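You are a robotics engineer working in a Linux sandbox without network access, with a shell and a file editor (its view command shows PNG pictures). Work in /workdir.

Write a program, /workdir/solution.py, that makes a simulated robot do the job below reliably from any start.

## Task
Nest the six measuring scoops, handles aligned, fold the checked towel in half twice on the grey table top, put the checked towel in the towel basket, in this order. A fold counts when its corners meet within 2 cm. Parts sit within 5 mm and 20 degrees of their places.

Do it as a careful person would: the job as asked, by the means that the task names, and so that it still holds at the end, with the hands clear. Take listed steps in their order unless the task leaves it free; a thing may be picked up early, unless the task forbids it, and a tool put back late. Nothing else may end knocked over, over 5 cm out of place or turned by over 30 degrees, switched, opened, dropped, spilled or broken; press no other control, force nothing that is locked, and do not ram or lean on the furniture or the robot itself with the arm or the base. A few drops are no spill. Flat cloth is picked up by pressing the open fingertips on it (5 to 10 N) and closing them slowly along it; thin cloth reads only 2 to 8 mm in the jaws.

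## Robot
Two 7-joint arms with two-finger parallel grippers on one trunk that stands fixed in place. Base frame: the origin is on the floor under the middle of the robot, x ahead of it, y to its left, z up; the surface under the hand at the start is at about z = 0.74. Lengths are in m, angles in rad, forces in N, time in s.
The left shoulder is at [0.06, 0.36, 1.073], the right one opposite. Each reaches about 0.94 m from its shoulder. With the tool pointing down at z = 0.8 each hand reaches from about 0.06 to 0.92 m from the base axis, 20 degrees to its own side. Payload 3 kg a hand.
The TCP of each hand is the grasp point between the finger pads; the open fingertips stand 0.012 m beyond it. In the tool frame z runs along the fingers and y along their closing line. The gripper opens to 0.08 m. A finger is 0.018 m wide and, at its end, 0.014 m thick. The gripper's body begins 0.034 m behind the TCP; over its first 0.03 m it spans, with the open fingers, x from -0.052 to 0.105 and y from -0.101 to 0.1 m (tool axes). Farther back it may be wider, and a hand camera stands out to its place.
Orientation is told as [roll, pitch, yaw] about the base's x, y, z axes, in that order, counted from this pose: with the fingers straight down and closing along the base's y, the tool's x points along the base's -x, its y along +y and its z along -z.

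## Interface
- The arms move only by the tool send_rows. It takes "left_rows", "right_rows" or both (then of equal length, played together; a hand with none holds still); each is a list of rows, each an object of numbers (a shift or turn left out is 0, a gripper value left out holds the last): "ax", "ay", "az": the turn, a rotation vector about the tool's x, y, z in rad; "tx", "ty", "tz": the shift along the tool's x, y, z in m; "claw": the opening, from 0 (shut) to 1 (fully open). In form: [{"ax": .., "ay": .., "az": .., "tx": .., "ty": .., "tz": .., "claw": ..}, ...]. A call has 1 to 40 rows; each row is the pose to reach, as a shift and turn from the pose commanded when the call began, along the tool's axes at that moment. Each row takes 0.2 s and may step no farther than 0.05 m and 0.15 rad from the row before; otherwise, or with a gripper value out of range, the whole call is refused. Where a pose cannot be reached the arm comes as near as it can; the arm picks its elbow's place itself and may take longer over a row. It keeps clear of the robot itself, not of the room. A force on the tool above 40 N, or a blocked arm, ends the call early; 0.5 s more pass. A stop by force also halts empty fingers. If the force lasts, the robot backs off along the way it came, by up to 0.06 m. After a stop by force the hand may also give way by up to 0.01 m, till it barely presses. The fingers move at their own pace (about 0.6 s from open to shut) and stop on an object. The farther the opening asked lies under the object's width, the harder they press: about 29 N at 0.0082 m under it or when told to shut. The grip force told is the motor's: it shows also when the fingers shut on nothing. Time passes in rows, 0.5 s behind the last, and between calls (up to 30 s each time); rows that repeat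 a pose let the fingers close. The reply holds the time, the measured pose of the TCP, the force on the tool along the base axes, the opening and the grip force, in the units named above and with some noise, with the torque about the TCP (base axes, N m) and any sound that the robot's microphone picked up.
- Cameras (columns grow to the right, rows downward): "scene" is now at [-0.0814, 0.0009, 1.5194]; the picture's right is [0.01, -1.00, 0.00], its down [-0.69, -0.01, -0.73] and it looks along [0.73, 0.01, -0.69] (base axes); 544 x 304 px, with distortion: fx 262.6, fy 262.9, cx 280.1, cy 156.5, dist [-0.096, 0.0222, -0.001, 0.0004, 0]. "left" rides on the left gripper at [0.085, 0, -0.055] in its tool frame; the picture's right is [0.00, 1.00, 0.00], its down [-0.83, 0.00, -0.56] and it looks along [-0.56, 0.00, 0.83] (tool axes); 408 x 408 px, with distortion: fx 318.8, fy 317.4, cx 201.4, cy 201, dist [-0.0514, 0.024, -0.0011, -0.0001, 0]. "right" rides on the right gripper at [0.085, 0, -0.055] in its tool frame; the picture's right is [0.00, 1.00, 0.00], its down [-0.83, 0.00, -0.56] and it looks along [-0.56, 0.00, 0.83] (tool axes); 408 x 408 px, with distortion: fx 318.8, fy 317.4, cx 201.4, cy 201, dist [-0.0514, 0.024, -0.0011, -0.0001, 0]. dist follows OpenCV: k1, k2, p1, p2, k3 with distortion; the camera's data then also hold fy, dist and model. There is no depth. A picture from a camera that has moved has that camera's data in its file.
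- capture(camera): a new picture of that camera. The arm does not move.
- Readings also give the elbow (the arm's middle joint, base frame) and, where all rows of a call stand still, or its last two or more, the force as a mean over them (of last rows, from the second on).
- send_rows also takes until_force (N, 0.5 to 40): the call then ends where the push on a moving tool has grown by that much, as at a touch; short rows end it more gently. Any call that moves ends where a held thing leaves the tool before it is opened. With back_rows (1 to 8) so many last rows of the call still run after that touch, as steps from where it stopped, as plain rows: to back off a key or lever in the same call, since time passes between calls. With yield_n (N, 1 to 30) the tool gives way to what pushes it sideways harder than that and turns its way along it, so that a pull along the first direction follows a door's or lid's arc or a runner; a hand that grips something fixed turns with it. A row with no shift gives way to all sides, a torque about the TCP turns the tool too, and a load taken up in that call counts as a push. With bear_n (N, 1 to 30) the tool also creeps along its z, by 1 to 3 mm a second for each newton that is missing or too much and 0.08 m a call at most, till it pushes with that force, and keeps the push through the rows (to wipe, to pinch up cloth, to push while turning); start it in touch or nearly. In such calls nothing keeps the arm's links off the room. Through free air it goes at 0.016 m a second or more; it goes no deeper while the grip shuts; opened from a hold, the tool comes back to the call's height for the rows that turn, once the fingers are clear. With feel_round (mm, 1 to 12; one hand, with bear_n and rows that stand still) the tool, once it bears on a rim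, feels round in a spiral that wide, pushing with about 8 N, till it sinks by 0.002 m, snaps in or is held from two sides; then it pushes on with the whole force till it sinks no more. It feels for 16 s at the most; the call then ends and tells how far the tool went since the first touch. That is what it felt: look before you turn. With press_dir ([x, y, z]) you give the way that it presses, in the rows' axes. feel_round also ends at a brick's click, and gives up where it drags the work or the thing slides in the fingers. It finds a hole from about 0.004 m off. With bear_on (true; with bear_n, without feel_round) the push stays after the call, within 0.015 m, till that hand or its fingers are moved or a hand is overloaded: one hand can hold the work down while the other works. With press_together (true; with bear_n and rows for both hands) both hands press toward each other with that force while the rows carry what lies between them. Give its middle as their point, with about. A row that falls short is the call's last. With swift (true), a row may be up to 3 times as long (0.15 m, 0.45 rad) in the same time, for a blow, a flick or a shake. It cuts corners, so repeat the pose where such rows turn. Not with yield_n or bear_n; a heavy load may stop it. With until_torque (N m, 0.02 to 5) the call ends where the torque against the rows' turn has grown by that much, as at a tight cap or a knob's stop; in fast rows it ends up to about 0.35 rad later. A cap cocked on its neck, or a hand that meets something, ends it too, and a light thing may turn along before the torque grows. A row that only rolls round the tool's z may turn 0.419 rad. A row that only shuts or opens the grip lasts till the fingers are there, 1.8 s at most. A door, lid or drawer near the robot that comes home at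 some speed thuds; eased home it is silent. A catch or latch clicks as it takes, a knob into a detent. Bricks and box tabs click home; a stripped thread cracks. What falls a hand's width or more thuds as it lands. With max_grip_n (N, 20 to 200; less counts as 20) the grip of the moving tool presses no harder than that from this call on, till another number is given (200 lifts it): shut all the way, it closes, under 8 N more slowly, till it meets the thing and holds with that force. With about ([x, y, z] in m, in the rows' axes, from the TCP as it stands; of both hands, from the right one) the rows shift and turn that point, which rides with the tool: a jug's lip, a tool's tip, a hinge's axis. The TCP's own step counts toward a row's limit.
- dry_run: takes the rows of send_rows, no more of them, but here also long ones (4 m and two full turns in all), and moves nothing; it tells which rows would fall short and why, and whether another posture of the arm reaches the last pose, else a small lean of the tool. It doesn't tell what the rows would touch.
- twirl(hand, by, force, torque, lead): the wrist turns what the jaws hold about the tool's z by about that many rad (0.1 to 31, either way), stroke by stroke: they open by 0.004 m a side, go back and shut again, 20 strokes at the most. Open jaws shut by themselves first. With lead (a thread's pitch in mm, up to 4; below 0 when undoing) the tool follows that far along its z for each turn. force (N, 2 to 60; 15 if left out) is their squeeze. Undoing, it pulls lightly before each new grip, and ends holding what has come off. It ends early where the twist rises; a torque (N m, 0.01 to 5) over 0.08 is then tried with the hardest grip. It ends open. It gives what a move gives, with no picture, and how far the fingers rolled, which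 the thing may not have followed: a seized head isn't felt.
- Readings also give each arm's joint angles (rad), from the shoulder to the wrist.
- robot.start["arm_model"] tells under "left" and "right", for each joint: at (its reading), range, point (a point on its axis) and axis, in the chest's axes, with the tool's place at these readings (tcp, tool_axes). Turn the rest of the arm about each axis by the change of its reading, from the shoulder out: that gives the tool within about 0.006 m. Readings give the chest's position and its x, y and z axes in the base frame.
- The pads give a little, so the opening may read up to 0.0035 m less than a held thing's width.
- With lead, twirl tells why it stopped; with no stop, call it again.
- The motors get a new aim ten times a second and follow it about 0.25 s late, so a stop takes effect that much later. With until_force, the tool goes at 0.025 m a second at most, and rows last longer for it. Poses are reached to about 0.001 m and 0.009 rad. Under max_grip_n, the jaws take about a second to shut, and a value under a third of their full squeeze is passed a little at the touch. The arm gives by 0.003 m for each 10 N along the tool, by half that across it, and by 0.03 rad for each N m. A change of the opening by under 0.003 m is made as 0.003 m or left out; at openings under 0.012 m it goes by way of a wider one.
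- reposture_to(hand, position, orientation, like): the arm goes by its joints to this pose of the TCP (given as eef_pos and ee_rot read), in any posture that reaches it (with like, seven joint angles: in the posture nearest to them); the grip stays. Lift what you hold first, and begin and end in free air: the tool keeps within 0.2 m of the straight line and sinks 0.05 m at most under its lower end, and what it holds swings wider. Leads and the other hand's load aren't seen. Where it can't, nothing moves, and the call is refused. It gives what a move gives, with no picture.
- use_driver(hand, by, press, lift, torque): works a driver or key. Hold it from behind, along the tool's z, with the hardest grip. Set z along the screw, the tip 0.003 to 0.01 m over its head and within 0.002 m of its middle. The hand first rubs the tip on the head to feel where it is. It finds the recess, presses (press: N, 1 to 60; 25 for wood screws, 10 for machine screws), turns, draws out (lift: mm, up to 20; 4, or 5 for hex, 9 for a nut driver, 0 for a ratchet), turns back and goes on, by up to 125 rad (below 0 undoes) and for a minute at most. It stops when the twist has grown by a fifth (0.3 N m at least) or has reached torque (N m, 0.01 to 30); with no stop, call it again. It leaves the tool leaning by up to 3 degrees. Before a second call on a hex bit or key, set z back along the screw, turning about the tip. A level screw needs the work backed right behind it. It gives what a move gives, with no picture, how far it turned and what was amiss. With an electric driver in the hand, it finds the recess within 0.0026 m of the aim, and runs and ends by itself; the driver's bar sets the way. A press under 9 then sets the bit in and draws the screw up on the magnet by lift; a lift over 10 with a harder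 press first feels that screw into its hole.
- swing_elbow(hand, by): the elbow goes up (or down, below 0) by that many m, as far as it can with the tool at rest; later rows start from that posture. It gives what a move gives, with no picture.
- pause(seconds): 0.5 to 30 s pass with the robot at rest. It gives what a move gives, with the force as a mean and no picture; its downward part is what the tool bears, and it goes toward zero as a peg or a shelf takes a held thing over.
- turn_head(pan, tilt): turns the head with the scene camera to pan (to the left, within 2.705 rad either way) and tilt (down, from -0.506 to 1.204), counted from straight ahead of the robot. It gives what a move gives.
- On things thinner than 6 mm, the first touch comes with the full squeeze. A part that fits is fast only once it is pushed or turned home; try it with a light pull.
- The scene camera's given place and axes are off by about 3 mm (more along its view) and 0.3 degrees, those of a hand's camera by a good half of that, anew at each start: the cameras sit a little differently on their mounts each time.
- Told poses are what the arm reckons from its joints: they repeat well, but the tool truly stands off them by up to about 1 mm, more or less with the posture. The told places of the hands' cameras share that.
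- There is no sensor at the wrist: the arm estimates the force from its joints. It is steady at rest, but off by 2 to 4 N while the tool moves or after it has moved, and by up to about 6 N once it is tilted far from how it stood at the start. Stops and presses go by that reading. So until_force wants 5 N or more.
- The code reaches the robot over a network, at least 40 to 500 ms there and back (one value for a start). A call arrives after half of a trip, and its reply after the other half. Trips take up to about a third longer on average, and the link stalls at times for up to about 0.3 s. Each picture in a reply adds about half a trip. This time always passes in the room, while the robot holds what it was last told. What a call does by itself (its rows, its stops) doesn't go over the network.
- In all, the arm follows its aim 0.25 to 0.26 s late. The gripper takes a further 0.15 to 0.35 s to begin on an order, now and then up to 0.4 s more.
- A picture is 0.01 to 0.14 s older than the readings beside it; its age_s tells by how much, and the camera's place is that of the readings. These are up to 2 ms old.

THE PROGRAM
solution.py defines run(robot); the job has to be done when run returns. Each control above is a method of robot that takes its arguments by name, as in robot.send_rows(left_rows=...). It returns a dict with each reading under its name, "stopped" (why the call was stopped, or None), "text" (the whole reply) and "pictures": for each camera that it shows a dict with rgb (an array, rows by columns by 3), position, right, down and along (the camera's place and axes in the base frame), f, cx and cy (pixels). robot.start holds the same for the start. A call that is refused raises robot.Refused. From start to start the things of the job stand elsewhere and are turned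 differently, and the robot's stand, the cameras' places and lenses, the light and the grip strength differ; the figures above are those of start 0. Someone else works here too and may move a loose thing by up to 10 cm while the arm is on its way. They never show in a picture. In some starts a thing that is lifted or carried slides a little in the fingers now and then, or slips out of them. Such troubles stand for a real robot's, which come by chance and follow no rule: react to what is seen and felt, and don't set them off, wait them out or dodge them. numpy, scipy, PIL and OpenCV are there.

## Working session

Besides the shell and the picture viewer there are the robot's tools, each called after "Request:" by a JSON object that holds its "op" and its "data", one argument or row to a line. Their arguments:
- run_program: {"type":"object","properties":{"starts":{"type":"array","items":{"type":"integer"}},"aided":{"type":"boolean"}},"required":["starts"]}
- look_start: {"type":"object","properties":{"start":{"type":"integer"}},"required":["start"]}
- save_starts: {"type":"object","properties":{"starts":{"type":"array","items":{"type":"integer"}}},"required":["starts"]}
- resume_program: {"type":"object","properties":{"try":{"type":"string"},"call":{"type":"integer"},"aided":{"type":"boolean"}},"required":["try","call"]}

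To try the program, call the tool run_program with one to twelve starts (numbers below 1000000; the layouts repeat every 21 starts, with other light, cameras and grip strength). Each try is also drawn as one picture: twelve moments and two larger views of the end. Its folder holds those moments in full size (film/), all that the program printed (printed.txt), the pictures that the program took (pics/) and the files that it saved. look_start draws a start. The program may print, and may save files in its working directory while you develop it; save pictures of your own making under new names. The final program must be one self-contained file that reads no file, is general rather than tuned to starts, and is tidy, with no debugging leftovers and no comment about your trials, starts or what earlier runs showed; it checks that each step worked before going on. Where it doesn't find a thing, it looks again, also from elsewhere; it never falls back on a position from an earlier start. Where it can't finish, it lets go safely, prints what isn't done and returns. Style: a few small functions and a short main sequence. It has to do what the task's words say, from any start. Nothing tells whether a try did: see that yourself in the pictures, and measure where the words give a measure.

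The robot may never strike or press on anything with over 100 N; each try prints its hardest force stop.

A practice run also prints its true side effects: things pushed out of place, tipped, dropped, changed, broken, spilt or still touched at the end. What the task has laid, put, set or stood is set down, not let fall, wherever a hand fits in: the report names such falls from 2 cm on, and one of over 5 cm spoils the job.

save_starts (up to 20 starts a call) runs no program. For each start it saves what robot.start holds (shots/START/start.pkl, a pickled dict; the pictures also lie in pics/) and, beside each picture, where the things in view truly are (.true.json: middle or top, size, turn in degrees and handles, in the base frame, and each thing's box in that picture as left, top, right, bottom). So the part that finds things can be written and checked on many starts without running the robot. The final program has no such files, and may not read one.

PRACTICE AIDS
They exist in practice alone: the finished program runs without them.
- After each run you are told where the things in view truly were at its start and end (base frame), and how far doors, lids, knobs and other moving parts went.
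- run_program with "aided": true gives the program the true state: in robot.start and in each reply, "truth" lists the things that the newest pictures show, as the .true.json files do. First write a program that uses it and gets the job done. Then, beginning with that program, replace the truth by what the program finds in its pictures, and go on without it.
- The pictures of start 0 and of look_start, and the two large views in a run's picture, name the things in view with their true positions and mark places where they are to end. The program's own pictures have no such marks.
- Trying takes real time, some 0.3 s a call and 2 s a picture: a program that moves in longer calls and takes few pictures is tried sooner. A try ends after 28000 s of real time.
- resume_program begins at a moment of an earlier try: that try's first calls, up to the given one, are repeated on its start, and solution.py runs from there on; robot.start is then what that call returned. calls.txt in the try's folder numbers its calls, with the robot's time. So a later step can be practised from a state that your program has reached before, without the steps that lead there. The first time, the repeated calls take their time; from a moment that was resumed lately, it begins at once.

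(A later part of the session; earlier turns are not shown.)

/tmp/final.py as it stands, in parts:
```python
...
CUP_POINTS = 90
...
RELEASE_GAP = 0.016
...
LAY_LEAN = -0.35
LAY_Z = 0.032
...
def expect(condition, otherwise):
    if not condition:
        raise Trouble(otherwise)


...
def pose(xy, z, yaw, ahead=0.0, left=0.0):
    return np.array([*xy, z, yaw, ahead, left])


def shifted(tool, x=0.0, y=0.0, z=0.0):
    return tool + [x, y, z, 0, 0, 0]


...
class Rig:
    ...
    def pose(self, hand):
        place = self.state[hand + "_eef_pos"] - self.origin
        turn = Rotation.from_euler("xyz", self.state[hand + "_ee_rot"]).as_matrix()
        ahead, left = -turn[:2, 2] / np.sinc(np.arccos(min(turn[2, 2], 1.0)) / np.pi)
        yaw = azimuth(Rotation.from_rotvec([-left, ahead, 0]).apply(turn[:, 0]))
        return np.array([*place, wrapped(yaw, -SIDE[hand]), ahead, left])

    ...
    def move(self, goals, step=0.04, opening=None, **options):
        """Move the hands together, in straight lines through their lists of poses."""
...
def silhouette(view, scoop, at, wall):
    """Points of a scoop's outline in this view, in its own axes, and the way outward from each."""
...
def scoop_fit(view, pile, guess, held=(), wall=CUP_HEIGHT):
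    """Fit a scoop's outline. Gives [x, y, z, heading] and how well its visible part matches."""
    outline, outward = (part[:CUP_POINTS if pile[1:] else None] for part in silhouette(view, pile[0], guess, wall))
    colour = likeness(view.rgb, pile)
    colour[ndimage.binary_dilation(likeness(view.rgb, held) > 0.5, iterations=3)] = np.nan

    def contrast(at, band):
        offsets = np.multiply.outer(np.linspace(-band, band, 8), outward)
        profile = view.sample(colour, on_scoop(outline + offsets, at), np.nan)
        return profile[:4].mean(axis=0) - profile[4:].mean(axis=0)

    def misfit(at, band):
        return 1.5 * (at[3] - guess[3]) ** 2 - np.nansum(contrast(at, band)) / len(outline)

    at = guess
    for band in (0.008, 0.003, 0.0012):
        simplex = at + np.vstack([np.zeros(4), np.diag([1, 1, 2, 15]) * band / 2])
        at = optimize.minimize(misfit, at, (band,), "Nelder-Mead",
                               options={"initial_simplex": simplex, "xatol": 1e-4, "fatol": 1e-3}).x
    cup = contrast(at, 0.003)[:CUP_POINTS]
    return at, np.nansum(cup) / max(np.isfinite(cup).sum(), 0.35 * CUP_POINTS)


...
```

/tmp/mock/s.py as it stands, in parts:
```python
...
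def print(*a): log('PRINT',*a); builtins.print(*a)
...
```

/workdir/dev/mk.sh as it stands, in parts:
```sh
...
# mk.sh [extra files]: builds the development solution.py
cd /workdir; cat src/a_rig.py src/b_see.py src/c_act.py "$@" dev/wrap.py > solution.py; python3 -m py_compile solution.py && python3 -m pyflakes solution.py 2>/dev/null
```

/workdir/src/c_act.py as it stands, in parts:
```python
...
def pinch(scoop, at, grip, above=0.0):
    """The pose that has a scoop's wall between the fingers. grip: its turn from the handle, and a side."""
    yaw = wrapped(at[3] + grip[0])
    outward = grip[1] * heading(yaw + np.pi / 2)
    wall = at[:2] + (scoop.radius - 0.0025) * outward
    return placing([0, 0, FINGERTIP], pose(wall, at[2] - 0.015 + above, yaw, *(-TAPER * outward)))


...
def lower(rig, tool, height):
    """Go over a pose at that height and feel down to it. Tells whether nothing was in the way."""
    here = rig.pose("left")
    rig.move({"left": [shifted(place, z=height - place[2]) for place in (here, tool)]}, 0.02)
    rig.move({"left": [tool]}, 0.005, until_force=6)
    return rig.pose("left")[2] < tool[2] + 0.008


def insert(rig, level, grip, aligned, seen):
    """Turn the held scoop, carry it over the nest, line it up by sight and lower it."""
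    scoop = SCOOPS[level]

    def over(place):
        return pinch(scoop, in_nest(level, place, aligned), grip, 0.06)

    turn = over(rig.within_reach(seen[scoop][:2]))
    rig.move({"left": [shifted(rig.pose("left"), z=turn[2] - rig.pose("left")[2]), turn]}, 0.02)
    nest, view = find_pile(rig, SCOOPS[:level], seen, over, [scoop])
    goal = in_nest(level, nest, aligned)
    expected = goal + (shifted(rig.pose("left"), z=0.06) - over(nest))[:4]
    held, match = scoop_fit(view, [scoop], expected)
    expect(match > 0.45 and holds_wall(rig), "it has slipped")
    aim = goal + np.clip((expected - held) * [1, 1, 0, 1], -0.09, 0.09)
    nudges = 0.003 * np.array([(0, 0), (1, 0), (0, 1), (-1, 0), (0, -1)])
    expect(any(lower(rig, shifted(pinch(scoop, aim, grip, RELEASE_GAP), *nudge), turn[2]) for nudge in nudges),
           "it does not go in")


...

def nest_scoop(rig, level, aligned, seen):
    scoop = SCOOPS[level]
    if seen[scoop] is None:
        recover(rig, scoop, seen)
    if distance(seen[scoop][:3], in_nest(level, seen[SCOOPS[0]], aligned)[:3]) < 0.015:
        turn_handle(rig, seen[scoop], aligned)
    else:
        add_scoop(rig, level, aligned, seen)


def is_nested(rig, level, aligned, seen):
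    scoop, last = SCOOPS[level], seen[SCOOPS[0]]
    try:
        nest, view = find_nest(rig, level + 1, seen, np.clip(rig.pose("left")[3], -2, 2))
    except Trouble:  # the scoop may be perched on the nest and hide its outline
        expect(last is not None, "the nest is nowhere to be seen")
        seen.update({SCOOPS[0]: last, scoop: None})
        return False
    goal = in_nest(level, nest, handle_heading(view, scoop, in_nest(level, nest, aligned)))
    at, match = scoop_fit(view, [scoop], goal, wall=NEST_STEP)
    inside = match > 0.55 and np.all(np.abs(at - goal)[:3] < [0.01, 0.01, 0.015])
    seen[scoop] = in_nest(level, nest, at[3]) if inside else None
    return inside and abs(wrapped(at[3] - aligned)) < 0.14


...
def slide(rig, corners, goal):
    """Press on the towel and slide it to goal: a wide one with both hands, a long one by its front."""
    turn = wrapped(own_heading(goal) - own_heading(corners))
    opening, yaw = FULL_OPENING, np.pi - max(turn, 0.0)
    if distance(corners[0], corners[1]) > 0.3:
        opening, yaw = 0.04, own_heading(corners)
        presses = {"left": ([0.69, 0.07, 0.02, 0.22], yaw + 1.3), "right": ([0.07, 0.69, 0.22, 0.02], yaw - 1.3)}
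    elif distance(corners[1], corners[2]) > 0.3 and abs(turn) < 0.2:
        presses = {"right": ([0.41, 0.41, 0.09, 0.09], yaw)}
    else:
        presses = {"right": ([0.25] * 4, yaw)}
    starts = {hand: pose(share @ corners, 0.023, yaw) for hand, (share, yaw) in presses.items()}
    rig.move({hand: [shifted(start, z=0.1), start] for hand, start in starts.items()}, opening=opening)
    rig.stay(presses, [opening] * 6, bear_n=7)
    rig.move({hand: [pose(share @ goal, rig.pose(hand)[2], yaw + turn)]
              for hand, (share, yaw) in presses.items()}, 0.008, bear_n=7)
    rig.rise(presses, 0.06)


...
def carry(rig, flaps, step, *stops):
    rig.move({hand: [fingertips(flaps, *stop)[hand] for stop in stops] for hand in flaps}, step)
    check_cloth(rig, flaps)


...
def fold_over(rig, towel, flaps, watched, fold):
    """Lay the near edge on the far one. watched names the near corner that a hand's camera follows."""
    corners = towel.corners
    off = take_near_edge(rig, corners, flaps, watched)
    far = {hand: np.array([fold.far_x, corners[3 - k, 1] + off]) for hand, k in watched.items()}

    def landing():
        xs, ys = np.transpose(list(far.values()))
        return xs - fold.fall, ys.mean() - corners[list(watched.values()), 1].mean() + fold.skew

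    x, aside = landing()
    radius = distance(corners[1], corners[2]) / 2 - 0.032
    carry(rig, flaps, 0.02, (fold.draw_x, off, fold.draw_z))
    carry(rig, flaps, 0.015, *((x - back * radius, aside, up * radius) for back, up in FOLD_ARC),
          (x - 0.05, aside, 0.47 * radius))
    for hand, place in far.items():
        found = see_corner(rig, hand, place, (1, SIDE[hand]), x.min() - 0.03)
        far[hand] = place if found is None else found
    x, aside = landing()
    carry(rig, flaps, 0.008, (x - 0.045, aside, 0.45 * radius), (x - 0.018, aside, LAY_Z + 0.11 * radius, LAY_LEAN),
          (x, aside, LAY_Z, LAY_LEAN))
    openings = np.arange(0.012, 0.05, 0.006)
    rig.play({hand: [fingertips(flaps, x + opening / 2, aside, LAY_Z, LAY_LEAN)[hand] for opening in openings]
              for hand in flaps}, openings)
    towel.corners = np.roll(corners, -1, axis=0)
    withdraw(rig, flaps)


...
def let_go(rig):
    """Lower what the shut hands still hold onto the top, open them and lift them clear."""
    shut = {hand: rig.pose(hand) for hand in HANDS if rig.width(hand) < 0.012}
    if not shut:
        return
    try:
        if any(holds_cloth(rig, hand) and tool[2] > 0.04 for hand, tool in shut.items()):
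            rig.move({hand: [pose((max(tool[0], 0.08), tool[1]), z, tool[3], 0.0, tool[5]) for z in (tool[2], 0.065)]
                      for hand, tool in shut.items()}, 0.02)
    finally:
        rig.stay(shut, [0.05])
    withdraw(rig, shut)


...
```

```bash
cd /workdir; python3 - <<'E'
def sub(p,a,b):
    s=open(p).read(); assert s.count(a)==1,(p,a,s.count(a)); open(p,'w').write(s.replace(a,b))
sub('src/b_see.py','''    outline, outward = (part[:CUP_POINTS if pile[1:] else None] for part in silhouette(view, pile[0], guess, wall))
''','''    used = CUP_POINTS if len(pile) > 1 else None
    outline, outward = (part[:used] for part in silhouette(view, pile[0], guess, wall))
''')
sub('src/c_act.py','''    nudges = 0.003 * np.array([(0, 0), (1, 0), (0, 1), (-1, 0), (0, -1)])
    expect(any(lower(rig, shifted(pinch(scoop, aim, grip, RELEASE_GAP), *nudge), turn[2]) for nudge in nudges),
           "it does not go in")
''','''    release = pinch(scoop, aim, grip, RELEASE_GAP)
    nudges = 0.003 * np.array([(0, 0), (1, 0), (0, 1), (-1, 0), (0, -1)])
    expect(any(lower(rig, shifted(release, *nudge), turn[2]) for nudge in nudges), "it does not go in")
''')
sub('src/c_act.py','''        presses = {"left": ([0.69, 0.07, 0.02, 0.22], yaw + 1.3), "right": ([0.07, 0.69, 0.22, 0.02], yaw - 1.3)}
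''','''        presses = {"left": ([0.69, 0.07, 0.02, 0.22], yaw + 1.3),
                   "right": ([0.07, 0.69, 0.22, 0.02], yaw - 1.3)}
''')
sub('src/c_act.py','''    carry(rig, flaps, 0.008, (x - 0.045, aside, 0.45 * radius), (x - 0.018, aside, LAY_Z + 0.11 * radius, LAY_LEAN),
          (x, aside, LAY_Z, LAY_LEAN))
''','''    carry(rig, flaps, 0.008, (x - 0.045, aside, 0.45 * radius),
          (x - 0.018, aside, LAY_Z + 0.11 * radius, LAY_LEAN), (x, aside, LAY_Z, LAY_LEAN))
''')
sub('src/c_act.py','''            rig.move({hand: [pose((max(tool[0], 0.08), tool[1]), z, tool[3], 0.0, tool[5]) for z in (tool[2], 0.065)]
                      for hand, tool in shut.items()}, 0.02)
''','''            rig.move({hand: [pose((max(x, 0.08), y), height, yaw, 0.0, left) for height in (z, 0.065)]
                      for hand, (x, y, z, yaw, _, left) in shut.items()}, 0.02)
''')
sub('src/c_act.py','''def nest_scoop(rig, level, aligned, seen):
''','''def nest_scoop(rig, level, aligned, seen):
    """Do what the scoop still needs. seen holds each scoop's last measured place, or None."""
''')
sub('src/c_act.py','''def is_nested(rig, level, aligned, seen):
''','''def is_nested(rig, level, aligned, seen):
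    """Whether the scoop is seen sunk into the nest, its handle over the others."""
''')
E
cat > dev/unused.py <<'E'
import ast,sys,collections
src=open(sys.argv[1]).read(); t=ast.parse(src)
loads=collections.Counter(n.id for n in ast.walk(t) if isinstance(n,ast.Name) and isinstance(n.ctx,ast.Load))
attrs=collections.Counter(n.attr for n in ast.walk(t) if isinstance(n,ast.Attribute))
for n in t.body:
    names=[]
    if isinstance(n,(ast.FunctionDef,ast.ClassDef)): names=[n.name]
    elif isinstance(n,ast.Assign): names=[x.id for x in n.targets]
    elif isinstance(n,(ast.Import,ast.ImportFrom)): names=[a.asname or a.name for a in n.names]
    for x in names:
        if not loads[x]: print('unused',x)
    if isinstance(n,ast.ClassDef):
        for m in n.body:
            if isinstance(m,ast.FunctionDef) and not attrs[m.name]: print('unused method',m.name)
for f in ast.walk(t):
    if isinstance(f,ast.FunctionDef):
        l={n.id for n in ast.walk(f) if isinstance(n,ast.Name) and isinstance(n.ctx,ast.Load)}
        st={n.id for n in ast.walk(f) if isinstance(n,ast.Name) and isinstance(n.ctx,ast.Store)}|{a.arg for a in f.args.args}
        for x in st-l-{'_','self'}: print('unused local',f.name,x)
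        if f.end_lineno-f.lineno>24: print('long',f.name,f.end_lineno-f.lineno+1)
import builtins
defined={n.id for n in ast.walk(t) if isinstance(n,ast.Name) and isinstance(n.ctx,ast.Store)}|{n.name for n in ast.walk(t) if isinstance(n,(ast.FunctionDef,ast.ClassDef,ast.ExceptHandler))}|{a.arg for a in ast.walk(t) if isinstance(a,ast.arg)}|{a.asname or a.name for a in ast.walk(t) if isinstance(a,ast.alias)}|set(dir(builtins))
print('undefined',set(loads)-defined)
E
cat src/a_rig.py src/b_see.py src/c_act.py > /tmp/final.py; python3 dev/unused.py /tmp/final.py; awk 'length>110 {print FNR": "length}' /tmp/final.py; dev/mk.sh; python3 dev/mock.py | tail -3; cat dev/mock.py
```

```text
unused method __init__
unused method __init__
unused method __init__
unused run
long fallen_pose 27
long fold_over 26
unused local is_folded_once rig
unused local is_folded_twice rig
long lay_in_basket 29
undefined set()
ok 212 calls 442.69999999999993 s
"""Kinematic stand-in with scripted vision: catches crashes and row limits in src/."""
import pickle,glob,sys,os,numpy as np
from scipy.spatial.transform import Rotation as Rot
DOWN=np.diag([-1.,1,-1])
class Refused(Exception): pass
class Mock:
    Refused=Refused
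    def __init__(s):
        s.start=pickle.load(open('/workdir/shots/7/start.pkl','rb')); s.r=dict(s.start); s.n=0
    def send_rows(s,**kw):
        r=dict(s.r); r['stopped']=None; r['pictures']={}; r['text']=''
        for h in ('left','right'):
            rows=kw.get(h+'_rows')
            if not rows: continue
            n=len(rows); assert 1<=n<=40,n
            p0=np.array(r[h+'_eef_pos']); R0=Rot.from_euler('xyz',r[h+'_ee_rot']).as_matrix()@DOWN; p,R=p0,R0
            for w in rows:
                assert all(type(v) is float for v in w.values()),w
                q=p0+R0@[w.get(k,0) for k in('tx','ty','tz')]; Q=R0@Rot.from_rotvec([w.get(k,0) for k in('ax','ay','az')]).as_matrix()
                assert np.linalg.norm(q-p)<=0.05 and Rot.from_matrix(R.T@Q).magnitude()<=0.15,('step',s.n,np.linalg.norm(q-p),Rot.from_matrix(R.T@Q).magnitude())
                p,R=q,Q
                if 'claw' in w: assert 0<=w['claw']<=1; r[h+'_grip_width']=max(0.08*w['claw'],0.0035 if 'max_grip_n' in kw else 0.05 if 0.068<s.r[h+'_grip_width']<0.07 else 0.002)
            r[h+'_eef_pos']=p.tolist(); r[h+'_ee_rot']=Rot.from_matrix(R@DOWN).as_euler('xyz').tolist()
        r['clock']+=0.2*n+0.7; s.r=r; s.n+=1; return r
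    def swing_elbow(s,hand,by): s.n+=1; s.r=dict(s.r,stopped=None,text=""); return s.r
    def capture(s,camera): return dict(stopped=None,text='',pictures={camera:s.start['pictures'][camera]})
os.makedirs('/tmp/mock',exist_ok=True); os.chdir('/tmp/mock'); os.system('rm -f /tmp/mock/*')
src=open('/workdir/solution.py').read()
FAKE='''
W={s:np.array(p) for s,p in zip(SCOOPS,[(0.11,0.36,RIM_Z,1.57),(0.22,0.36,RIM_Z,1.57),(0.32,0.35,RIM_Z,1.57),(0.27,0.48,RIM_Z,-1.57),(0.16,0.49,RIM_Z,-1.57),(0.08,0.5,RIM_Z,-1.57)])}
S={'c':np.array([[.012,.261],[.054,-.16],[.369,-.139],[.327,.282]])}
def front_edge(v): return 0.5125
def scoop_guess(v,p,z=0): return W[p[0]].copy()
def fallen_pose(v,s,n): return np.r_[n[:2],0.03],Rotation.from_euler('ZYZ',[1,TILT.pop(),1.5]).as_matrix()
_isn=is_nested; ONCE=[3]
def is_nested(rig,level,a,seen):
    r=_isn(rig,level,a,seen)
    if level in ONCE: ONCE.pop(); seen[SCOOPS[level]]=None; return False
    return r
FAN=[0.7]; TILT=[0,1.5]
_li=lay_in_basket
def lay_in_basket(*a): _li(*a); S['c']=np.array([[.1,-.26],[.1,-.42],[.31,-.42],[.31,-.26]])
def handle_heading(v,s,a): return a[3]+(FAN.pop() if FAN else 0)
def scoop_fit(v,p,g,*a,**k): return np.array(g),0.8
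def fill(c): a=np.linspace(0,1,300)[:,None,None]; b=a.swapaxes(0,1); return (c[0]*(1-a)*(1-b)+c[1]*a*(1-b)+c[2]*a*b+c[3]*(1-a)*b).reshape(-1,2)
def towel_in(v): return fill(S['c'])
def basket_in(v): return fill(np.array([[.07,-.215],[.07,-.465],[.35,-.465],[.35,-.215]]))
def see_corner(rig,hand,near,*a,**k): return np.array(near)
_sl=slide
def slide(rig,c,g,*a,**k): _sl(rig,c,g,*a,**k); S['c']=g
_fo=fold_over
def fold_over(rig,t,*a,**k):
    c=t.corners; _fo(rig,t,*a,**k); d=distance(c[1],c[2])/2; S['c']=np.array([[.2-d,c[0,1]],[.2-d,c[1,1]],[.2,c[1,1]],[.2,c[0,1]]])
'''
k='# ======== development wrapper'
src=src.replace(k,FAKE+k) if k in src else src+FAKE
open('/tmp/mock/s.py','w').write(src)
import runpy
m=Mock(); runpy.run_path('/tmp/mock/s.py')['run'](m); print('ok',m.n,'calls',m.r['clock'],'s')
```

View /workdir/runs/041_start21/film.png

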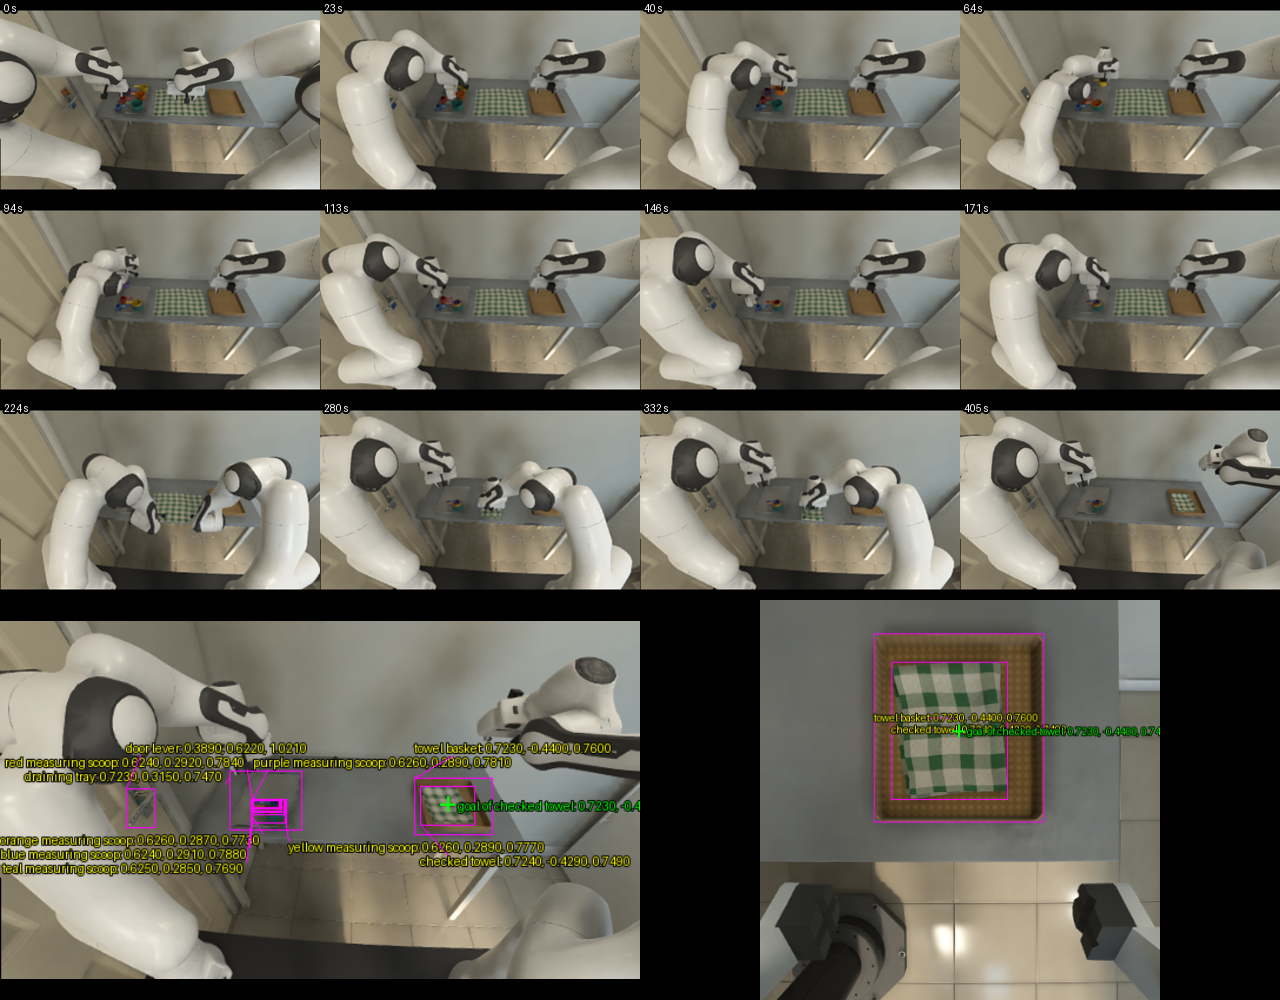

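```bash
cd /workdir; cat src/a_rig.py src/b_see.py src/c_act.py > solution.py; python3 dev/mock.py | tail -3; md5sum solution.py; wc solution.py; tail -c 200 solution.py | od -c | tail -3
```

```text
ok 212 calls 442.69999999999993 s
fabc0d4628d9cfbea2d222b6efddeba6  solution.py
  948  4994 41284 solution.py
0000260                                                   l   e   t   _
0000300   g   o   (   r   i   g   )  \n
0000310
```

Request:
{"op": "run_program", "data": {
  "starts": [76,77,78,79,80,81,82,83,84,85,86,87]
}}

```text
start 76: the program ran to its end; ended at 381 s after 205 calls; force stops 0; side effects: none; picture: runs/047_start76/film.png
truly, at the start (base frame, m): orange measuring scoop middle [0.735, 0.281, 0.769], turned 90.0 degrees; yellow measuring scoop middle [0.835, 0.276, 0.769], turned 90.0 degrees; purple measuring scoop middle [0.785, 0.358, 0.769], turned -90.0 degrees; red measuring scoop middle [0.677, 0.362, 0.769], turned -90.0 degrees; blue measuring scoop middle [0.589, 0.373, 0.768], turned -90.0 degrees; checked towel middle [0.713, -0.083, 0.741], its own corners [[0.537, 0.125, 0.741], [0.566, -0.297, 0.741], [0.882, -0.286, 0.741], [0.853, 0.137, 0.742]], 100% lying open; grey table top top [0.78, -0.06, 0.74], turned -90.0 degrees; towel basket top [0.723, -0.44, 0.744], turned -90.0 degrees; teal measuring scoop middle [0.625, 0.285, 0.769], turned 90.0 degrees; door lever middle [0.389, 0.622, 1.021], turned to -0.0 degrees (shut 0.0, open 40.0); draining tray middle [0.723, 0.315, 0.747], turned -90.0 degrees; towel basket middle [0.723, -0.44, 0.76], turned -90.0 degrees
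truly, at the end (base frame, m): orange measuring scoop middle [0.626, 0.286, 0.773], turned 90.0 degrees; yellow measuring scoop middle [0.625, 0.289, 0.777], turned 89.0 degrees; red measuring scoop middle [0.624, 0.291, 0.784], turned 98.0 degrees; blue measuring scoop middle [0.625, 0.292, 0.788], turned 91.0 degrees; checked towel middle [0.73, -0.435, 0.75], its own corners [[0.625, -0.365, 0.747], [0.629, -0.369, 0.748], [0.625, -0.366, 0.75], [0.629, -0.37, 0.745]], 26% lying open; grey table top top [0.78, -0.06, 0.74], turned -90.0 degrees; towel basket top [0.723, -0.44, 0.744], turned -90.0 degrees; teal measuring scoop middle [0.625, 0.285, 0.769], turned 90.0 degrees; draining tray middle [0.723, 0.315, 0.747], turned -90.0 degrees; door lever middle [0.389, 0.622, 1.021], turned to -0.0 degrees (shut 0.0, open 40.0); towel basket middle [0.723, -0.44, 0.76], turned -90.0 degrees
truly, parts that move: door lever turns from 0 (shut) to 40 (open) degrees: -0 at the start, -0 to -0 on the way, -0 at the end

start 77: the program ran to its end; ended at 414 s after 205 calls; force stops 0; side effects: none; picture: runs/047_start77/film.png
truly, at the start (base frame, m): orange measuring scoop middle [0.735, 0.281, 0.769], turned 90.0 degrees; yellow measuring scoop middle [0.835, 0.277, 0.769], turned 90.0 degrees; purple measuring scoop middle [0.785, 0.358, 0.769], turned -90.0 degrees; red measuring scoop middle [0.677, 0.362, 0.769], turned -90.0 degrees; blue measuring scoop middle [0.589, 0.373, 0.768], turned -90.0 degrees; checked towel middle [0.716, -0.063, 0.741], its own corners [[0.54, 0.145, 0.741], [0.57, -0.277, 0.741], [0.886, -0.265, 0.741], [0.856, 0.157, 0.742]], 100% lying open; grey table top top [0.78, -0.06, 0.74], turned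 -90.0 degrees; towel basket top [0.723, -0.44, 0.744], turned -90.0 degrees; door lever middle [0.389, 0.622, 1.021], turned to -0.0 degrees (shut 0.0, open 40.0); teal measuring scoop middle [0.625, 0.286, 0.769], turned 90.0 degrees; towel basket middle [0.723, -0.44, 0.76], turned -90.0 degrees; draining tray middle [0.723, 0.315, 0.747], turned -90.0 degrees
truly, at the end (base frame, m): orange measuring scoop middle [0.625, 0.287, 0.773], turned 90.0 degrees; yellow measuring scoop middle [0.626, 0.288, 0.777], turned 89.0 degrees; purple measuring scoop middle [0.625, 0.289, 0.781], turned 91.0 degrees; red measuring scoop middle [0.625, 0.293, 0.784], turned 90.0 degrees; blue measuring scoop middle [0.625, 0.293, 0.788], turned 91.0 degrees; checked towel middle [0.73, -0.431, 0.749], its own corners [[0.624, -0.362, 0.747], [0.63, -0.371, 0.749], [0.627, -0.367, 0.75], [0.624, -0.361, 0.745]], 27% lying open; grey table top top [0.78, -0.06, 0.74], turned -90.0 degrees; towel basket top [0.723, -0.44, 0.744], turned -90.0 degrees; teal measuring scoop middle [0.625, 0.286, 0.769], turned 90.0 degrees; draining tray middle [0.723, 0.315, 0.747], turned -90.0 degrees; door lever middle [0.389, 0.622, 1.021], turned to -0.0 degrees (shut 0.0, open 40.0); towel basket middle [0.723, -0.44, 0.76], turned -90.0 degrees
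truly, parts that move: door lever turns from 0 (shut) to 40 (open) degrees: -0 at the start, -0 to -0 on the way, -0 at the end

start 78: the program ran to its end; ended at 480 s after 229 calls; force stops 0; side effects: none; picture: runs/047_start78/film.png
truly, at the start (base frame, m): orange measuring scoop middle [0.735, 0.281, 0.769], turned 90.0 degrees; yellow measuring scoop middle [0.835, 0.276, 0.769], turned 90.0 degrees; purple measuring scoop middle [0.785, 0.358, 0.769], turned -90.0 degrees; red measuring scoop middle [0.677, 0.362, 0.769], turned -90.0 degrees; blue measuring scoop middle [0.589, 0.373, 0.768], turned -90.0 degrees; checked towel middle [0.733, -0.043, 0.741], its own corners [[0.551, 0.16, 0.741], [0.592, -0.261, 0.741], [0.908, -0.241, 0.741], [0.867, 0.181, 0.742]], 100% lying open; grey table top top [0.78, -0.06, 0.74], turned -90.0 degrees; towel basket top [0.723, -0.44, 0.744], turned -90.0 degrees; teal measuring scoop middle [0.625, 0.285, 0.769], turned 90.0 degrees; door lever middle [0.389, 0.622, 1.021], turned to -0.0 degrees (shut 0.0, open 40.0); towel basket middle [0.723, -0.44, 0.76], turned -90.0 degrees; draining tray middle [0.723, 0.315, 0.747], turned -90.0 degrees
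truly, at the end (base frame, m): orange measuring scoop middle [0.624, 0.287, 0.773], turned 92.0 degrees; yellow measuring scoop middle [0.625, 0.287, 0.777], turned 90.0 degrees; purple measuring scoop middle [0.628, 0.288, 0.781], turned 89.0 degrees; red measuring scoop middle [0.624, 0.289, 0.784], turned 92.0 degrees; blue measuring scoop middle [0.628, 0.29, 0.788], turned 89.0 degrees; checked towel middle [0.726, -0.435, 0.749], its own corners [[0.619, -0.364, 0.748], [0.628, -0.367, 0.751], [0.629, -0.365, 0.753], [0.618, -0.377, 0.745]], 26% lying open; grey table top top [0.78, -0.06, 0.74], turned -90.0 degrees; towel basket top [0.723, -0.44, 0.744], turned -90.0 degrees; teal measuring scoop middle [0.625, 0.285, 0.769], turned 90.0 degrees; draining tray middle [0.723, 0.315, 0.747], turned -90.0 degrees; door lever middle [0.389, 0.622, 1.021], turned to -0.0 degrees (shut 0.0, open 40.0); towel basket middle [0.723, -0.44, 0.76], turned -90.0 degrees
truly, parts that move: door lever turns from 0 (shut) to 40 (open) degrees: -0 at the start, -0 to -0 on the way, -0 at the end

start 79: the program ran to its end; ended at 389 s after 205 calls; force stops 0; side effects: none; picture: runs/047_start79/film.png
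truly, at the start (base frame, m): orange measuring scoop middle [0.735, 0.281, 0.769], turned 90.0 degrees; yellow measuring scoop middle [0.835, 0.276, 0.769], turned 90.0 degrees; purple measuring scoop middle [0.785, 0.358, 0.769], turned -90.0 degrees; red measuring scoop middle [0.677, 0.362, 0.769], turned -90.0 degrees; blue measuring scoop middle [0.589, 0.373, 0.768], turned -90.0 degrees; checked towel middle [0.732, -0.063, 0.741], its own corners [[0.587, 0.168, 0.741], [0.557, -0.254, 0.741], [0.871, -0.287, 0.741], [0.902, 0.135, 0.742]], 100% lying open; grey table top top [0.78, -0.06, 0.74], turned -90.0 degrees; towel basket top [0.723, -0.44, 0.744], turned -90.0 degrees; teal measuring scoop middle [0.625, 0.285, 0.769], turned 90.0 degrees; door lever middle [0.389, 0.622, 1.021], turned to -0.0 degrees (shut 0.0, open 40.0); draining tray middle [0.723, 0.315, 0.747], turned -90.0 degrees
truly, at the end (base frame, m): orange measuring scoop middle [0.625, 0.286, 0.773], turned 90.0 degrees; yellow measuring scoop middle [0.625, 0.288, 0.777], turned 89.0 degrees; purple measuring scoop middle [0.625, 0.289, 0.781], turned 92.0 degrees; red measuring scoop middle [0.624, 0.291, 0.784], turned 90.0 degrees; blue measuring scoop middle [0.624, 0.291, 0.788], turned 91.0 degrees; checked towel middle [0.722, -0.435, 0.749], its own corners [[0.615, -0.365, 0.747], [0.624, -0.368, 0.748], [0.623, -0.362, 0.75], [0.62, -0.364, 0.745]], 27% lying open; grey table top top [0.78, -0.06, 0.74], turned -90.0 degrees; towel basket top [0.723, -0.44, 0.744], turned -90.0 degrees; teal measuring scoop middle [0.625, 0.285, 0.769], turned 90.0 degrees; draining tray middle [0.723, 0.315, 0.747], turned -90.0 degrees; door lever middle [0.389, 0.622, 1.021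], turned to -0.0 degrees (shut 0.0, open 40.0); towel basket middle [0.723, -0.44, 0.76], turned -90.0 degrees
truly, parts that move: door lever turns from 0 (shut) to 40 (open) degrees: -0 at the start, -0 to -0 on the way, -0 at the end

start 80: the program ran to its end; ended at 385 s after 207 calls; force stops 0; side effects: none; picture: runs/047_start80/film.png
truly, at the start (base frame, m): orange measuring scoop middle [0.735, 0.381, 0.769], turned 90.0 degrees; yellow measuring scoop middle [0.835, 0.376, 0.769], turned 90.0 degrees; purple measuring scoop middle [0.785, 0.458, 0.769], turned -90.0 degrees; red measuring scoop middle [0.677, 0.462, 0.769], turned -90.0 degrees; blue measuring scoop middle [0.589, 0.473, 0.768], turned -90.0 degrees; checked towel middle [0.774, 0.058, 0.741], its own corners [[0.601, 0.269, 0.741], [0.624, -0.154, 0.741], [0.94, -0.147, 0.741], [0.918, 0.276, 0.742]], 100% lying open; grey table top top [0.781, 0.04, 0.74], turned -90.0 degrees; towel basket top [0.723, -0.34, 0.744], turned -90.0 degrees; teal measuring scoop middle [0.625, 0.385, 0.769], turned 90.0 degrees; door lever middle [0.389, 0.722, 1.021], turned to -0.0 degrees (shut 0.0, open 40.0); draining tray middle [0.723, 0.415, 0.747], turned -90.0 degrees
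truly, at the end (base frame, m): orange measuring scoop middle [0.626, 0.387, 0.773], turned 88.0 degrees; yellow measuring scoop middle [0.625, 0.388, 0.777], turned 90.0 degrees; purple measuring scoop middle [0.624, 0.392, 0.781], turned 90.0 degrees; red measuring scoop middle [0.625, 0.391, 0.784], turned 90.0 degrees; blue measuring scoop middle [0.626, 0.393, 0.788], turned 90.0 degrees; checked towel middle [0.728, -0.334, 0.749], its own corners [[0.622, -0.265, 0.746], [0.633, -0.263, 0.748], [0.626, -0.264, 0.749], [0.632, -0.26, 0.745]], 26% lying open; grey table top top [0.781, 0.04, 0.74], turned -90.0 degrees; towel basket top [0.723, -0.34, 0.744], turned -90.0 degrees; teal measuring scoop middle [0.625, 0.385, 0.769], turned 90.0 degrees; draining tray middle [0.723, 0.415, 0.747], turned -90.0 degrees; door lever middle [0.389, 0.722, 1.021], turned to -0.0 degrees (shut 0.0, open 40.0); towel basket middle [0.723, -0.34, 0.76], turned -90.0 degrees
truly, parts that move: door lever turns from 0 (shut) to 40 (open) degrees: -0 at the start, -0 to -0 on the way, -0 at the end

start 81: the program ran to its end; ended at 426 s after 205 calls; force stops 0; side effects: none; picture: runs/047_start81/film.png
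truly, at the start (base frame, m): orange measuring scoop middle [0.735, 0.281, 0.769], turned 90.0 degrees; yellow measuring scoop middle [0.835, 0.277, 0.769], turned 90.0 degrees; purple measuring scoop middle [0.785, 0.358, 0.769], turned -90.0 degrees; red measuring scoop middle [0.677, 0.362, 0.769], turned -90.0 degrees; blue measuring scoop middle [0.589, 0.373, 0.768], turned -90.0 degrees; checked towel middle [0.707, -0.066, 0.741], its own corners [[0.516, 0.129, 0.741], [0.577, -0.29, 0.741], [0.891, -0.255, 0.741], [0.83, 0.164, 0.742]], 100% lying open; grey table top top [0.78, -0.06, 0.74], turned -90.0 degrees; towel basket top [0.723, -0.44, 0.744], turned -90.0 degrees; door lever middle [0.389, 0.622, 1.021], turned to -0.0 degrees (shut 0.0, open 40.0); teal measuring scoop middle [0.625, 0.286, 0.769], turned 90.0 degrees; draining tray middle [0.723, 0.315, 0.747], turned -90.0 degrees
truly, at the end (base frame, m): orange measuring scoop middle [0.622, 0.287, 0.773], turned 90.0 degrees; yellow measuring scoop middle [0.625, 0.289, 0.777], turned 89.0 degrees; purple measuring scoop middle [0.624, 0.292, 0.781], turned 90.0 degrees; red measuring scoop middle [0.62, 0.291, 0.784], turned 98.0 degrees; blue measuring scoop middle [0.624, 0.291, 0.788], turned 91.0 degrees; checked towel middle [0.725, -0.427, 0.75], its own corners [[0.616, -0.36, 0.747], [0.625, -0.36, 0.749], [0.621, -0.362, 0.75], [0.623, -0.364, 0.745]], 26% lying open; grey table top top [0.78, -0.06, 0.74], turned -90.0 degrees; towel basket top [0.723, -0.44, 0.744], turned -90.0 degrees; teal measuring scoop middle [0.625, 0.285, 0.769], turned 90.0 degrees; draining tray middle [0.723, 0.315, 0.747], turned -90.0 degrees; door lever middle [0.389, 0.622, 1.021], turned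 to -0.0 degrees (shut 0.0, open 40.0); towel basket middle [0.723, -0.44, 0.76], turned -90.0 degrees
truly, parts that move: door lever turns from 0 (shut) to 40 (open) degrees: -0 at the start, -0 to -0 on the way, -0 at the end

start 82: the program ran to its end; ended at 380 s after 205 calls; force stops 0; side effects: none; picture: runs/047_start82/film.png
truly, at the start (base frame, m): orange measuring scoop middle [0.735, 0.281, 0.769], turned 90.0 degrees; yellow measuring scoop middle [0.835, 0.276, 0.769], turned 90.0 degrees; purple measuring scoop middle [0.785, 0.358, 0.769], turned -90.0 degrees; red measuring scoop middle [0.677, 0.362, 0.769], turned -90.0 degrees; blue measuring scoop middle [0.589, 0.373, 0.768], turned -90.0 degrees; checked towel middle [0.765, -0.077, 0.741], its own corners [[0.599, 0.139, 0.741], [0.609, -0.284, 0.741], [0.925, -0.287, 0.741], [0.915, 0.136, 0.742]], 100% lying open; grey table top top [0.78, -0.06, 0.74], turned -90.0 degrees; towel basket top [0.723, -0.44, 0.744], turned -90.0 degrees; teal measuring scoop middle [0.625, 0.285, 0.769], turned 90.0 degrees; door lever middle [0.389, 0.622, 1.021], turned to -0.0 degrees (shut 0.0, open 40.0); draining tray middle [0.723, 0.315, 0.747], turned -90.0 degrees
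truly, at the end (base frame, m): orange measuring scoop middle [0.625, 0.287, 0.773], turned 90.0 degrees; yellow measuring scoop middle [0.625, 0.288, 0.777], turned 90.0 degrees; purple measuring scoop middle [0.625, 0.29, 0.781], turned 92.0 degrees; red measuring scoop middle [0.625, 0.292, 0.784], turned 90.0 degrees; blue measuring scoop middle [0.625, 0.292, 0.788], turned 90.0 degrees; checked towel middle [0.726, -0.437, 0.749], its own corners [[0.62, -0.368, 0.747], [0.63, -0.369, 0.748], [0.626, -0.363, 0.75], [0.627, -0.361, 0.745]], 27% lying open; grey table top top [0.78, -0.06, 0.74], turned -90.0 degrees; towel basket top [0.723, -0.44, 0.744], turned -90.0 degrees; teal measuring scoop middle [0.625, 0.285, 0.769], turned 90.0 degrees; draining tray middle [0.723, 0.315, 0.747], turned -90.0 degrees; door lever middle [0.389, 0.622, 1.021], turned to -0.0 degrees (shut 0.0, open 40.0); towel basket middle [0.723, -0.44, 0.76], turned -90.0 degrees
truly, parts that move: door lever turns from 0 (shut) to 40 (open) degrees: -0 at the start, -0 to -0 on the way, -0 at the end

start 83: the program ran to its end; ended at 424 s after 228 calls; force stops 0; side effects: none; picture: runs/047_start83/film.png
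truly, at the start (base frame, m): orange measuring scoop middle [0.735, 0.381, 0.769], turned 90.0 degrees; yellow measuring scoop middle [0.835, 0.377, 0.769], turned 90.0 degrees; purple measuring scoop middle [0.785, 0.458, 0.769], turned -90.0 degrees; red measuring scoop middle [0.677, 0.462, 0.769], turned -90.0 degrees; blue measuring scoop middle [0.589, 0.473, 0.768], turned -90.0 degrees; checked towel middle [0.748, 0.018, 0.741], its own corners [[0.574, 0.228, 0.741], [0.6, -0.195, 0.741], [0.916, -0.186, 0.741], [0.89, 0.237, 0.742]], 100% lying open; grey table top top [0.78, 0.04, 0.74], turned -90.0 degrees; towel basket top [0.723, -0.34, 0.744], turned -90.0 degrees; door lever middle [0.389, 0.722, 1.021], turned to -0.0 degrees (shut 0.0, open 40.0); teal measuring scoop middle [0.625, 0.386, 0.769], turned 90.0 degrees; draining tray middle [0.723, 0.415, 0.747], turned -90.0 degrees; door middle [0.1, 0.722, 0.999], turned to 0.0 degrees (shut 0.0, open 100.0)
truly, at the end (base frame, m): orange measuring scoop middle [0.626, 0.388, 0.773], turned 89.0 degrees; yellow measuring scoop middle [0.625, 0.388, 0.777], turned 92.0 degrees; purple measuring scoop middle [0.625, 0.389, 0.781], turned 90.0 degrees; red measuring scoop middle [0.624, 0.391, 0.784], turned 90.0 degrees; blue measuring scoop middle [0.625, 0.391, 0.788], turned 91.0 degrees; checked towel middle [0.73, -0.336, 0.749], its own corners [[0.624, -0.266, 0.746], [0.633, -0.267, 0.748], [0.628, -0.264, 0.75], [0.63, -0.263, 0.745]], 27% lying open; grey table top top [0.78, 0.04, 0.74], turned -90.0 degrees; towel basket top [0.723, -0.34, 0.744], turned -90.0 degrees; teal measuring scoop middle [0.625, 0.386, 0.769], turned 90.0 degrees; draining tray middle [0.723, 0.415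, 0.747], turned -90.0 degrees; door lever middle [0.389, 0.722, 1.021], turned to -0.0 degrees (shut 0.0, open 40.0); towel basket middle [0.723, -0.34, 0.76], turned -90.0 degrees
truly, parts that move: door lever turns from 0 (shut) to 40 (open) degrees: -0 at the start, -0 to -0 on the way, -0 at the end; door turns from 0 (shut) to 100 (open) degrees: 0 at the start, 0 to 0 on the way, 0 at the end
Trying to nest the orange scoop: the fingers met something.

start 84: the program ran to its end; ended at 428 s after 205 calls; force stops 0; side effects: none; picture: runs/047_start84/film.png
truly, at the start (base frame, m): orange measuring scoop middle [0.735, 0.281, 0.769], turned 90.0 degrees; yellow measuring scoop middle [0.835, 0.276, 0.769], turned 90.0 degrees; purple measuring scoop middle [0.785, 0.358, 0.769], turned -90.0 degrees; red measuring scoop middle [0.677, 0.362, 0.769], turned -90.0 degrees; blue measuring scoop middle [0.589, 0.373, 0.768], turned -90.0 degrees; checked towel middle [0.725, -0.074, 0.741], its own corners [[0.55, 0.135, 0.741], [0.577, -0.287, 0.741], [0.893, -0.277, 0.741], [0.866, 0.145, 0.742]], 100% lying open; grey table top top [0.78, -0.06, 0.74], turned -90.0 degrees; towel basket top [0.723, -0.44, 0.744], turned -90.0 degrees; door lever middle [0.389, 0.622, 1.021], turned to -0.0 degrees (shut 0.0, open 40.0); teal measuring scoop middle [0.625, 0.285, 0.769], turned 90.0 degrees; draining tray middle [0.723, 0.315, 0.747], turned -90.0 degrees
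truly, at the end (base frame, m): orange measuring scoop middle [0.623, 0.288, 0.773], turned 92.0 degrees; yellow measuring scoop middle [0.626, 0.288, 0.777], turned 89.0 degrees; purple measuring scoop middle [0.624, 0.289, 0.781], turned 92.0 degrees; red measuring scoop middle [0.624, 0.291, 0.784], turned 91.0 degrees; blue measuring scoop middle [0.625, 0.291, 0.788], turned 91.0 degrees; checked towel middle [0.726, -0.434, 0.748], its own corners [[0.625, -0.361, 0.746], [0.628, -0.368, 0.748], [0.627, -0.362, 0.75], [0.628, -0.359, 0.746]], 26% lying open; grey table top top [0.78, -0.06, 0.74], turned -90.0 degrees; towel basket top [0.723, -0.44, 0.744], turned -90.0 degrees; teal measuring scoop middle [0.625, 0.285, 0.769], turned 90.0 degrees; draining tray middle [0.723, 0.315, 0.747], turned -90.0 degrees; door lever middle [0.389, 0.622, 1.021], turned to -0.0 degrees (shut 0.0, open 40.0); towel basket middle [0.723, -0.44, 0.76], turned -90.0 degrees
truly, parts that move: door lever turns from 0 (shut) to 40 (open) degrees: -0 at the start, -0 to -0 on the way, -0 at the end

start 85: the program ran to its end; ended at 482 s after 213 calls; force stops 0; side effects: none; picture: runs/047_start85/film.png
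truly, at the start (base frame, m): orange measuring scoop middle [0.735, 0.231, 0.769], turned 90.0 degrees; yellow measuring scoop middle [0.835, 0.226, 0.769], turned 90.0 degrees; purple measuring scoop middle [0.785, 0.308, 0.769], turned -90.0 degrees; red measuring scoop middle [0.677, 0.312, 0.769], turned -90.0 degrees; blue measuring scoop middle [0.589, 0.323, 0.768], turned -90.0 degrees; checked towel middle [0.723, -0.104, 0.741], its own corners [[0.556, 0.112, 0.741], [0.567, -0.311, 0.741], [0.883, -0.314, 0.741], [0.872, 0.11, 0.742]], 100% lying open; grey table top top [0.78, -0.11, 0.74], turned -90.0 degrees; towel basket top [0.723, -0.49, 0.744], turned -90.0 degrees; teal measuring scoop middle [0.625, 0.235, 0.769], turned 90.0 degrees; draining tray middle [0.723, 0.265, 0.747], turned -90.0 degrees; door lever middle [0.389, 0.572, 1.021], turned to -0.0 degrees (shut 0.0, open 40.0)
truly, at the end (base frame, m): orange measuring scoop middle [0.625, 0.236, 0.773], turned 92.0 degrees; yellow measuring scoop middle [0.626, 0.238, 0.777], turned 89.0 degrees; purple measuring scoop middle [0.626, 0.24, 0.781], turned 90.0 degrees; red measuring scoop middle [0.624, 0.241, 0.784], turned 91.0 degrees; blue measuring scoop middle [0.623, 0.241, 0.788], turned 93.0 degrees; checked towel middle [0.723, -0.487, 0.748], its own corners [[0.62, -0.416, 0.746], [0.628, -0.42, 0.748], [0.626, -0.412, 0.75], [0.623, -0.413, 0.745]], 27% lying open; grey table top top [0.78, -0.11, 0.74], turned -90.0 degrees; towel basket top [0.723, -0.49, 0.744], turned -90.0 degrees; teal measuring scoop middle [0.625, 0.235, 0.769], turned 90.0 degrees; draining tray middle [0.723, 0.265, 0.747], turned -90.0 degrees; door lever middle [0.389, 0.572, 1.021], turned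 to -0.0 degrees (shut 0.0, open 40.0); towel basket middle [0.723, -0.49, 0.76], turned -90.0 degrees
truly, parts that move: door lever turns from 0 (shut) to 40 (open) degrees: -0 at the start, -0 to -0 on the way, -0 at the end

start 86: the program ran to its end; ended at 411 s after 210 calls; force stops 0; side effects: none; picture: runs/047_start86/film.png
truly, at the start (base frame, m): orange measuring scoop middle [0.735, 0.231, 0.769], turned 90.0 degrees; yellow measuring scoop middle [0.835, 0.226, 0.769], turned 90.0 degrees; purple measuring scoop middle [0.785, 0.308, 0.769], turned -90.0 degrees; red measuring scoop middle [0.677, 0.312, 0.769], turned -90.0 degrees; blue measuring scoop middle [0.589, 0.323, 0.768], turned -90.0 degrees; checked towel middle [0.782, -0.121, 0.741], its own corners [[0.616, 0.095, 0.741], [0.626, -0.328, 0.741], [0.942, -0.331, 0.741], [0.932, 0.092, 0.742]], 100% lying open; grey table top top [0.78, -0.11, 0.74], turned -90.0 degrees; towel basket top [0.723, -0.49, 0.744], turned -90.0 degrees; door lever middle [0.389, 0.572, 1.021], turned to -0.0 degrees (shut 0.0, open 40.0); teal measuring scoop middle [0.625, 0.235, 0.769], turned 90.0 degrees; draining tray middle [0.723, 0.265, 0.747], turned -90.0 degrees; towel basket middle [0.723, -0.49, 0.76], turned -90.0 degrees
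truly, at the end (base frame, m): orange measuring scoop middle [0.625, 0.236, 0.773], turned 90.0 degrees; yellow measuring scoop middle [0.625, 0.239, 0.777], turned 89.0 degrees; purple measuring scoop middle [0.625, 0.239, 0.781], turned 93.0 degrees; red measuring scoop middle [0.624, 0.241, 0.784], turned 91.0 degrees; blue measuring scoop middle [0.625, 0.24, 0.788], turned 91.0 degrees; checked towel middle [0.728, -0.48, 0.75], its own corners [[0.624, -0.408, 0.748], [0.63, -0.418, 0.749], [0.626, -0.417, 0.751], [0.626, -0.408, 0.745]], 26% lying open; grey table top top [0.78, -0.11, 0.74], turned -90.0 degrees; towel basket top [0.723, -0.49, 0.744], turned -90.0 degrees; teal measuring scoop middle [0.625, 0.235, 0.769], turned 90.0 degrees; draining tray middle [0.723, 0.265, 0.747], turned -90.0 degrees; door lever middle [0.389, 0.572, 1.021], turned to -0.0 degrees (shut 0.0, open 40.0); towel basket middle [0.723, -0.49, 0.76], turned -90.0 degrees
truly, parts that move: door lever turns from 0 (shut) to 40 (open) degrees: -0 at the start, -0 to -0 on the way, -0 at the end

start 87: the program ran to its end; ended at 411 s after 213 calls; force stops 0; side effects: none; picture: runs/047_start87/film.png
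truly, at the start (base frame, m): orange measuring scoop middle [0.735, 0.281, 0.769], turned 90.0 degrees; yellow measuring scoop middle [0.835, 0.277, 0.769], turned 90.0 degrees; purple measuring scoop middle [0.785, 0.358, 0.769], turned -90.0 degrees; red measuring scoop middle [0.677, 0.362, 0.769], turned -90.0 degrees; blue measuring scoop middle [0.589, 0.373, 0.768], turned -90.0 degrees; checked towel middle [0.726, -0.04, 0.741], its own corners [[0.548, 0.167, 0.741], [0.581, -0.255, 0.741], [0.897, -0.241, 0.741], [0.864, 0.181, 0.742]], 100% lying open; grey table top top [0.78, -0.06, 0.74], turned -90.0 degrees; towel basket top [0.723, -0.44, 0.744], turned -90.0 degrees; door lever middle [0.389, 0.622, 1.021], turned to -0.0 degrees (shut 0.0, open 40.0); teal measuring scoop middle [0.625, 0.286, 0.769], turned 90.0 degrees; draining tray middle [0.723, 0.315, 0.747], turned -90.0 degrees
truly, at the end (base frame, m): orange measuring scoop middle [0.625, 0.287, 0.773], turned 91.0 degrees; yellow measuring scoop middle [0.628, 0.289, 0.777], turned 85.0 degrees; purple measuring scoop middle [0.625, 0.29, 0.781], turned 91.0 degrees; red measuring scoop middle [0.622, 0.29, 0.784], turned 92.0 degrees; blue measuring scoop middle [0.625, 0.291, 0.788], turned 90.0 degrees; checked towel middle [0.725, -0.432, 0.748], its own corners [[0.616, -0.37, 0.746], [0.627, -0.365, 0.748], [0.622, -0.364, 0.75], [0.623, -0.362, 0.745]], 27% lying open; grey table top top [0.78, -0.06, 0.74], turned -90.0 degrees; towel basket top [0.723, -0.44, 0.744], turned -90.0 degrees; teal measuring scoop middle [0.625, 0.286, 0.769], turned 90.0 degrees; draining tray middle [0.723, 0.315, 0.747], turned -90.0 degrees; door lever middle [0.389, 0.622, 1.021], turned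 to -0.0 degrees (shut 0.0, open 40.0); towel basket middle [0.723, -0.44, 0.76], turned -90.0 degrees
truly, parts that move: door lever turns from 0 (shut) to 40 (open) degrees: -0 at the start, -0 to -0 on the way, -0 at the end
```

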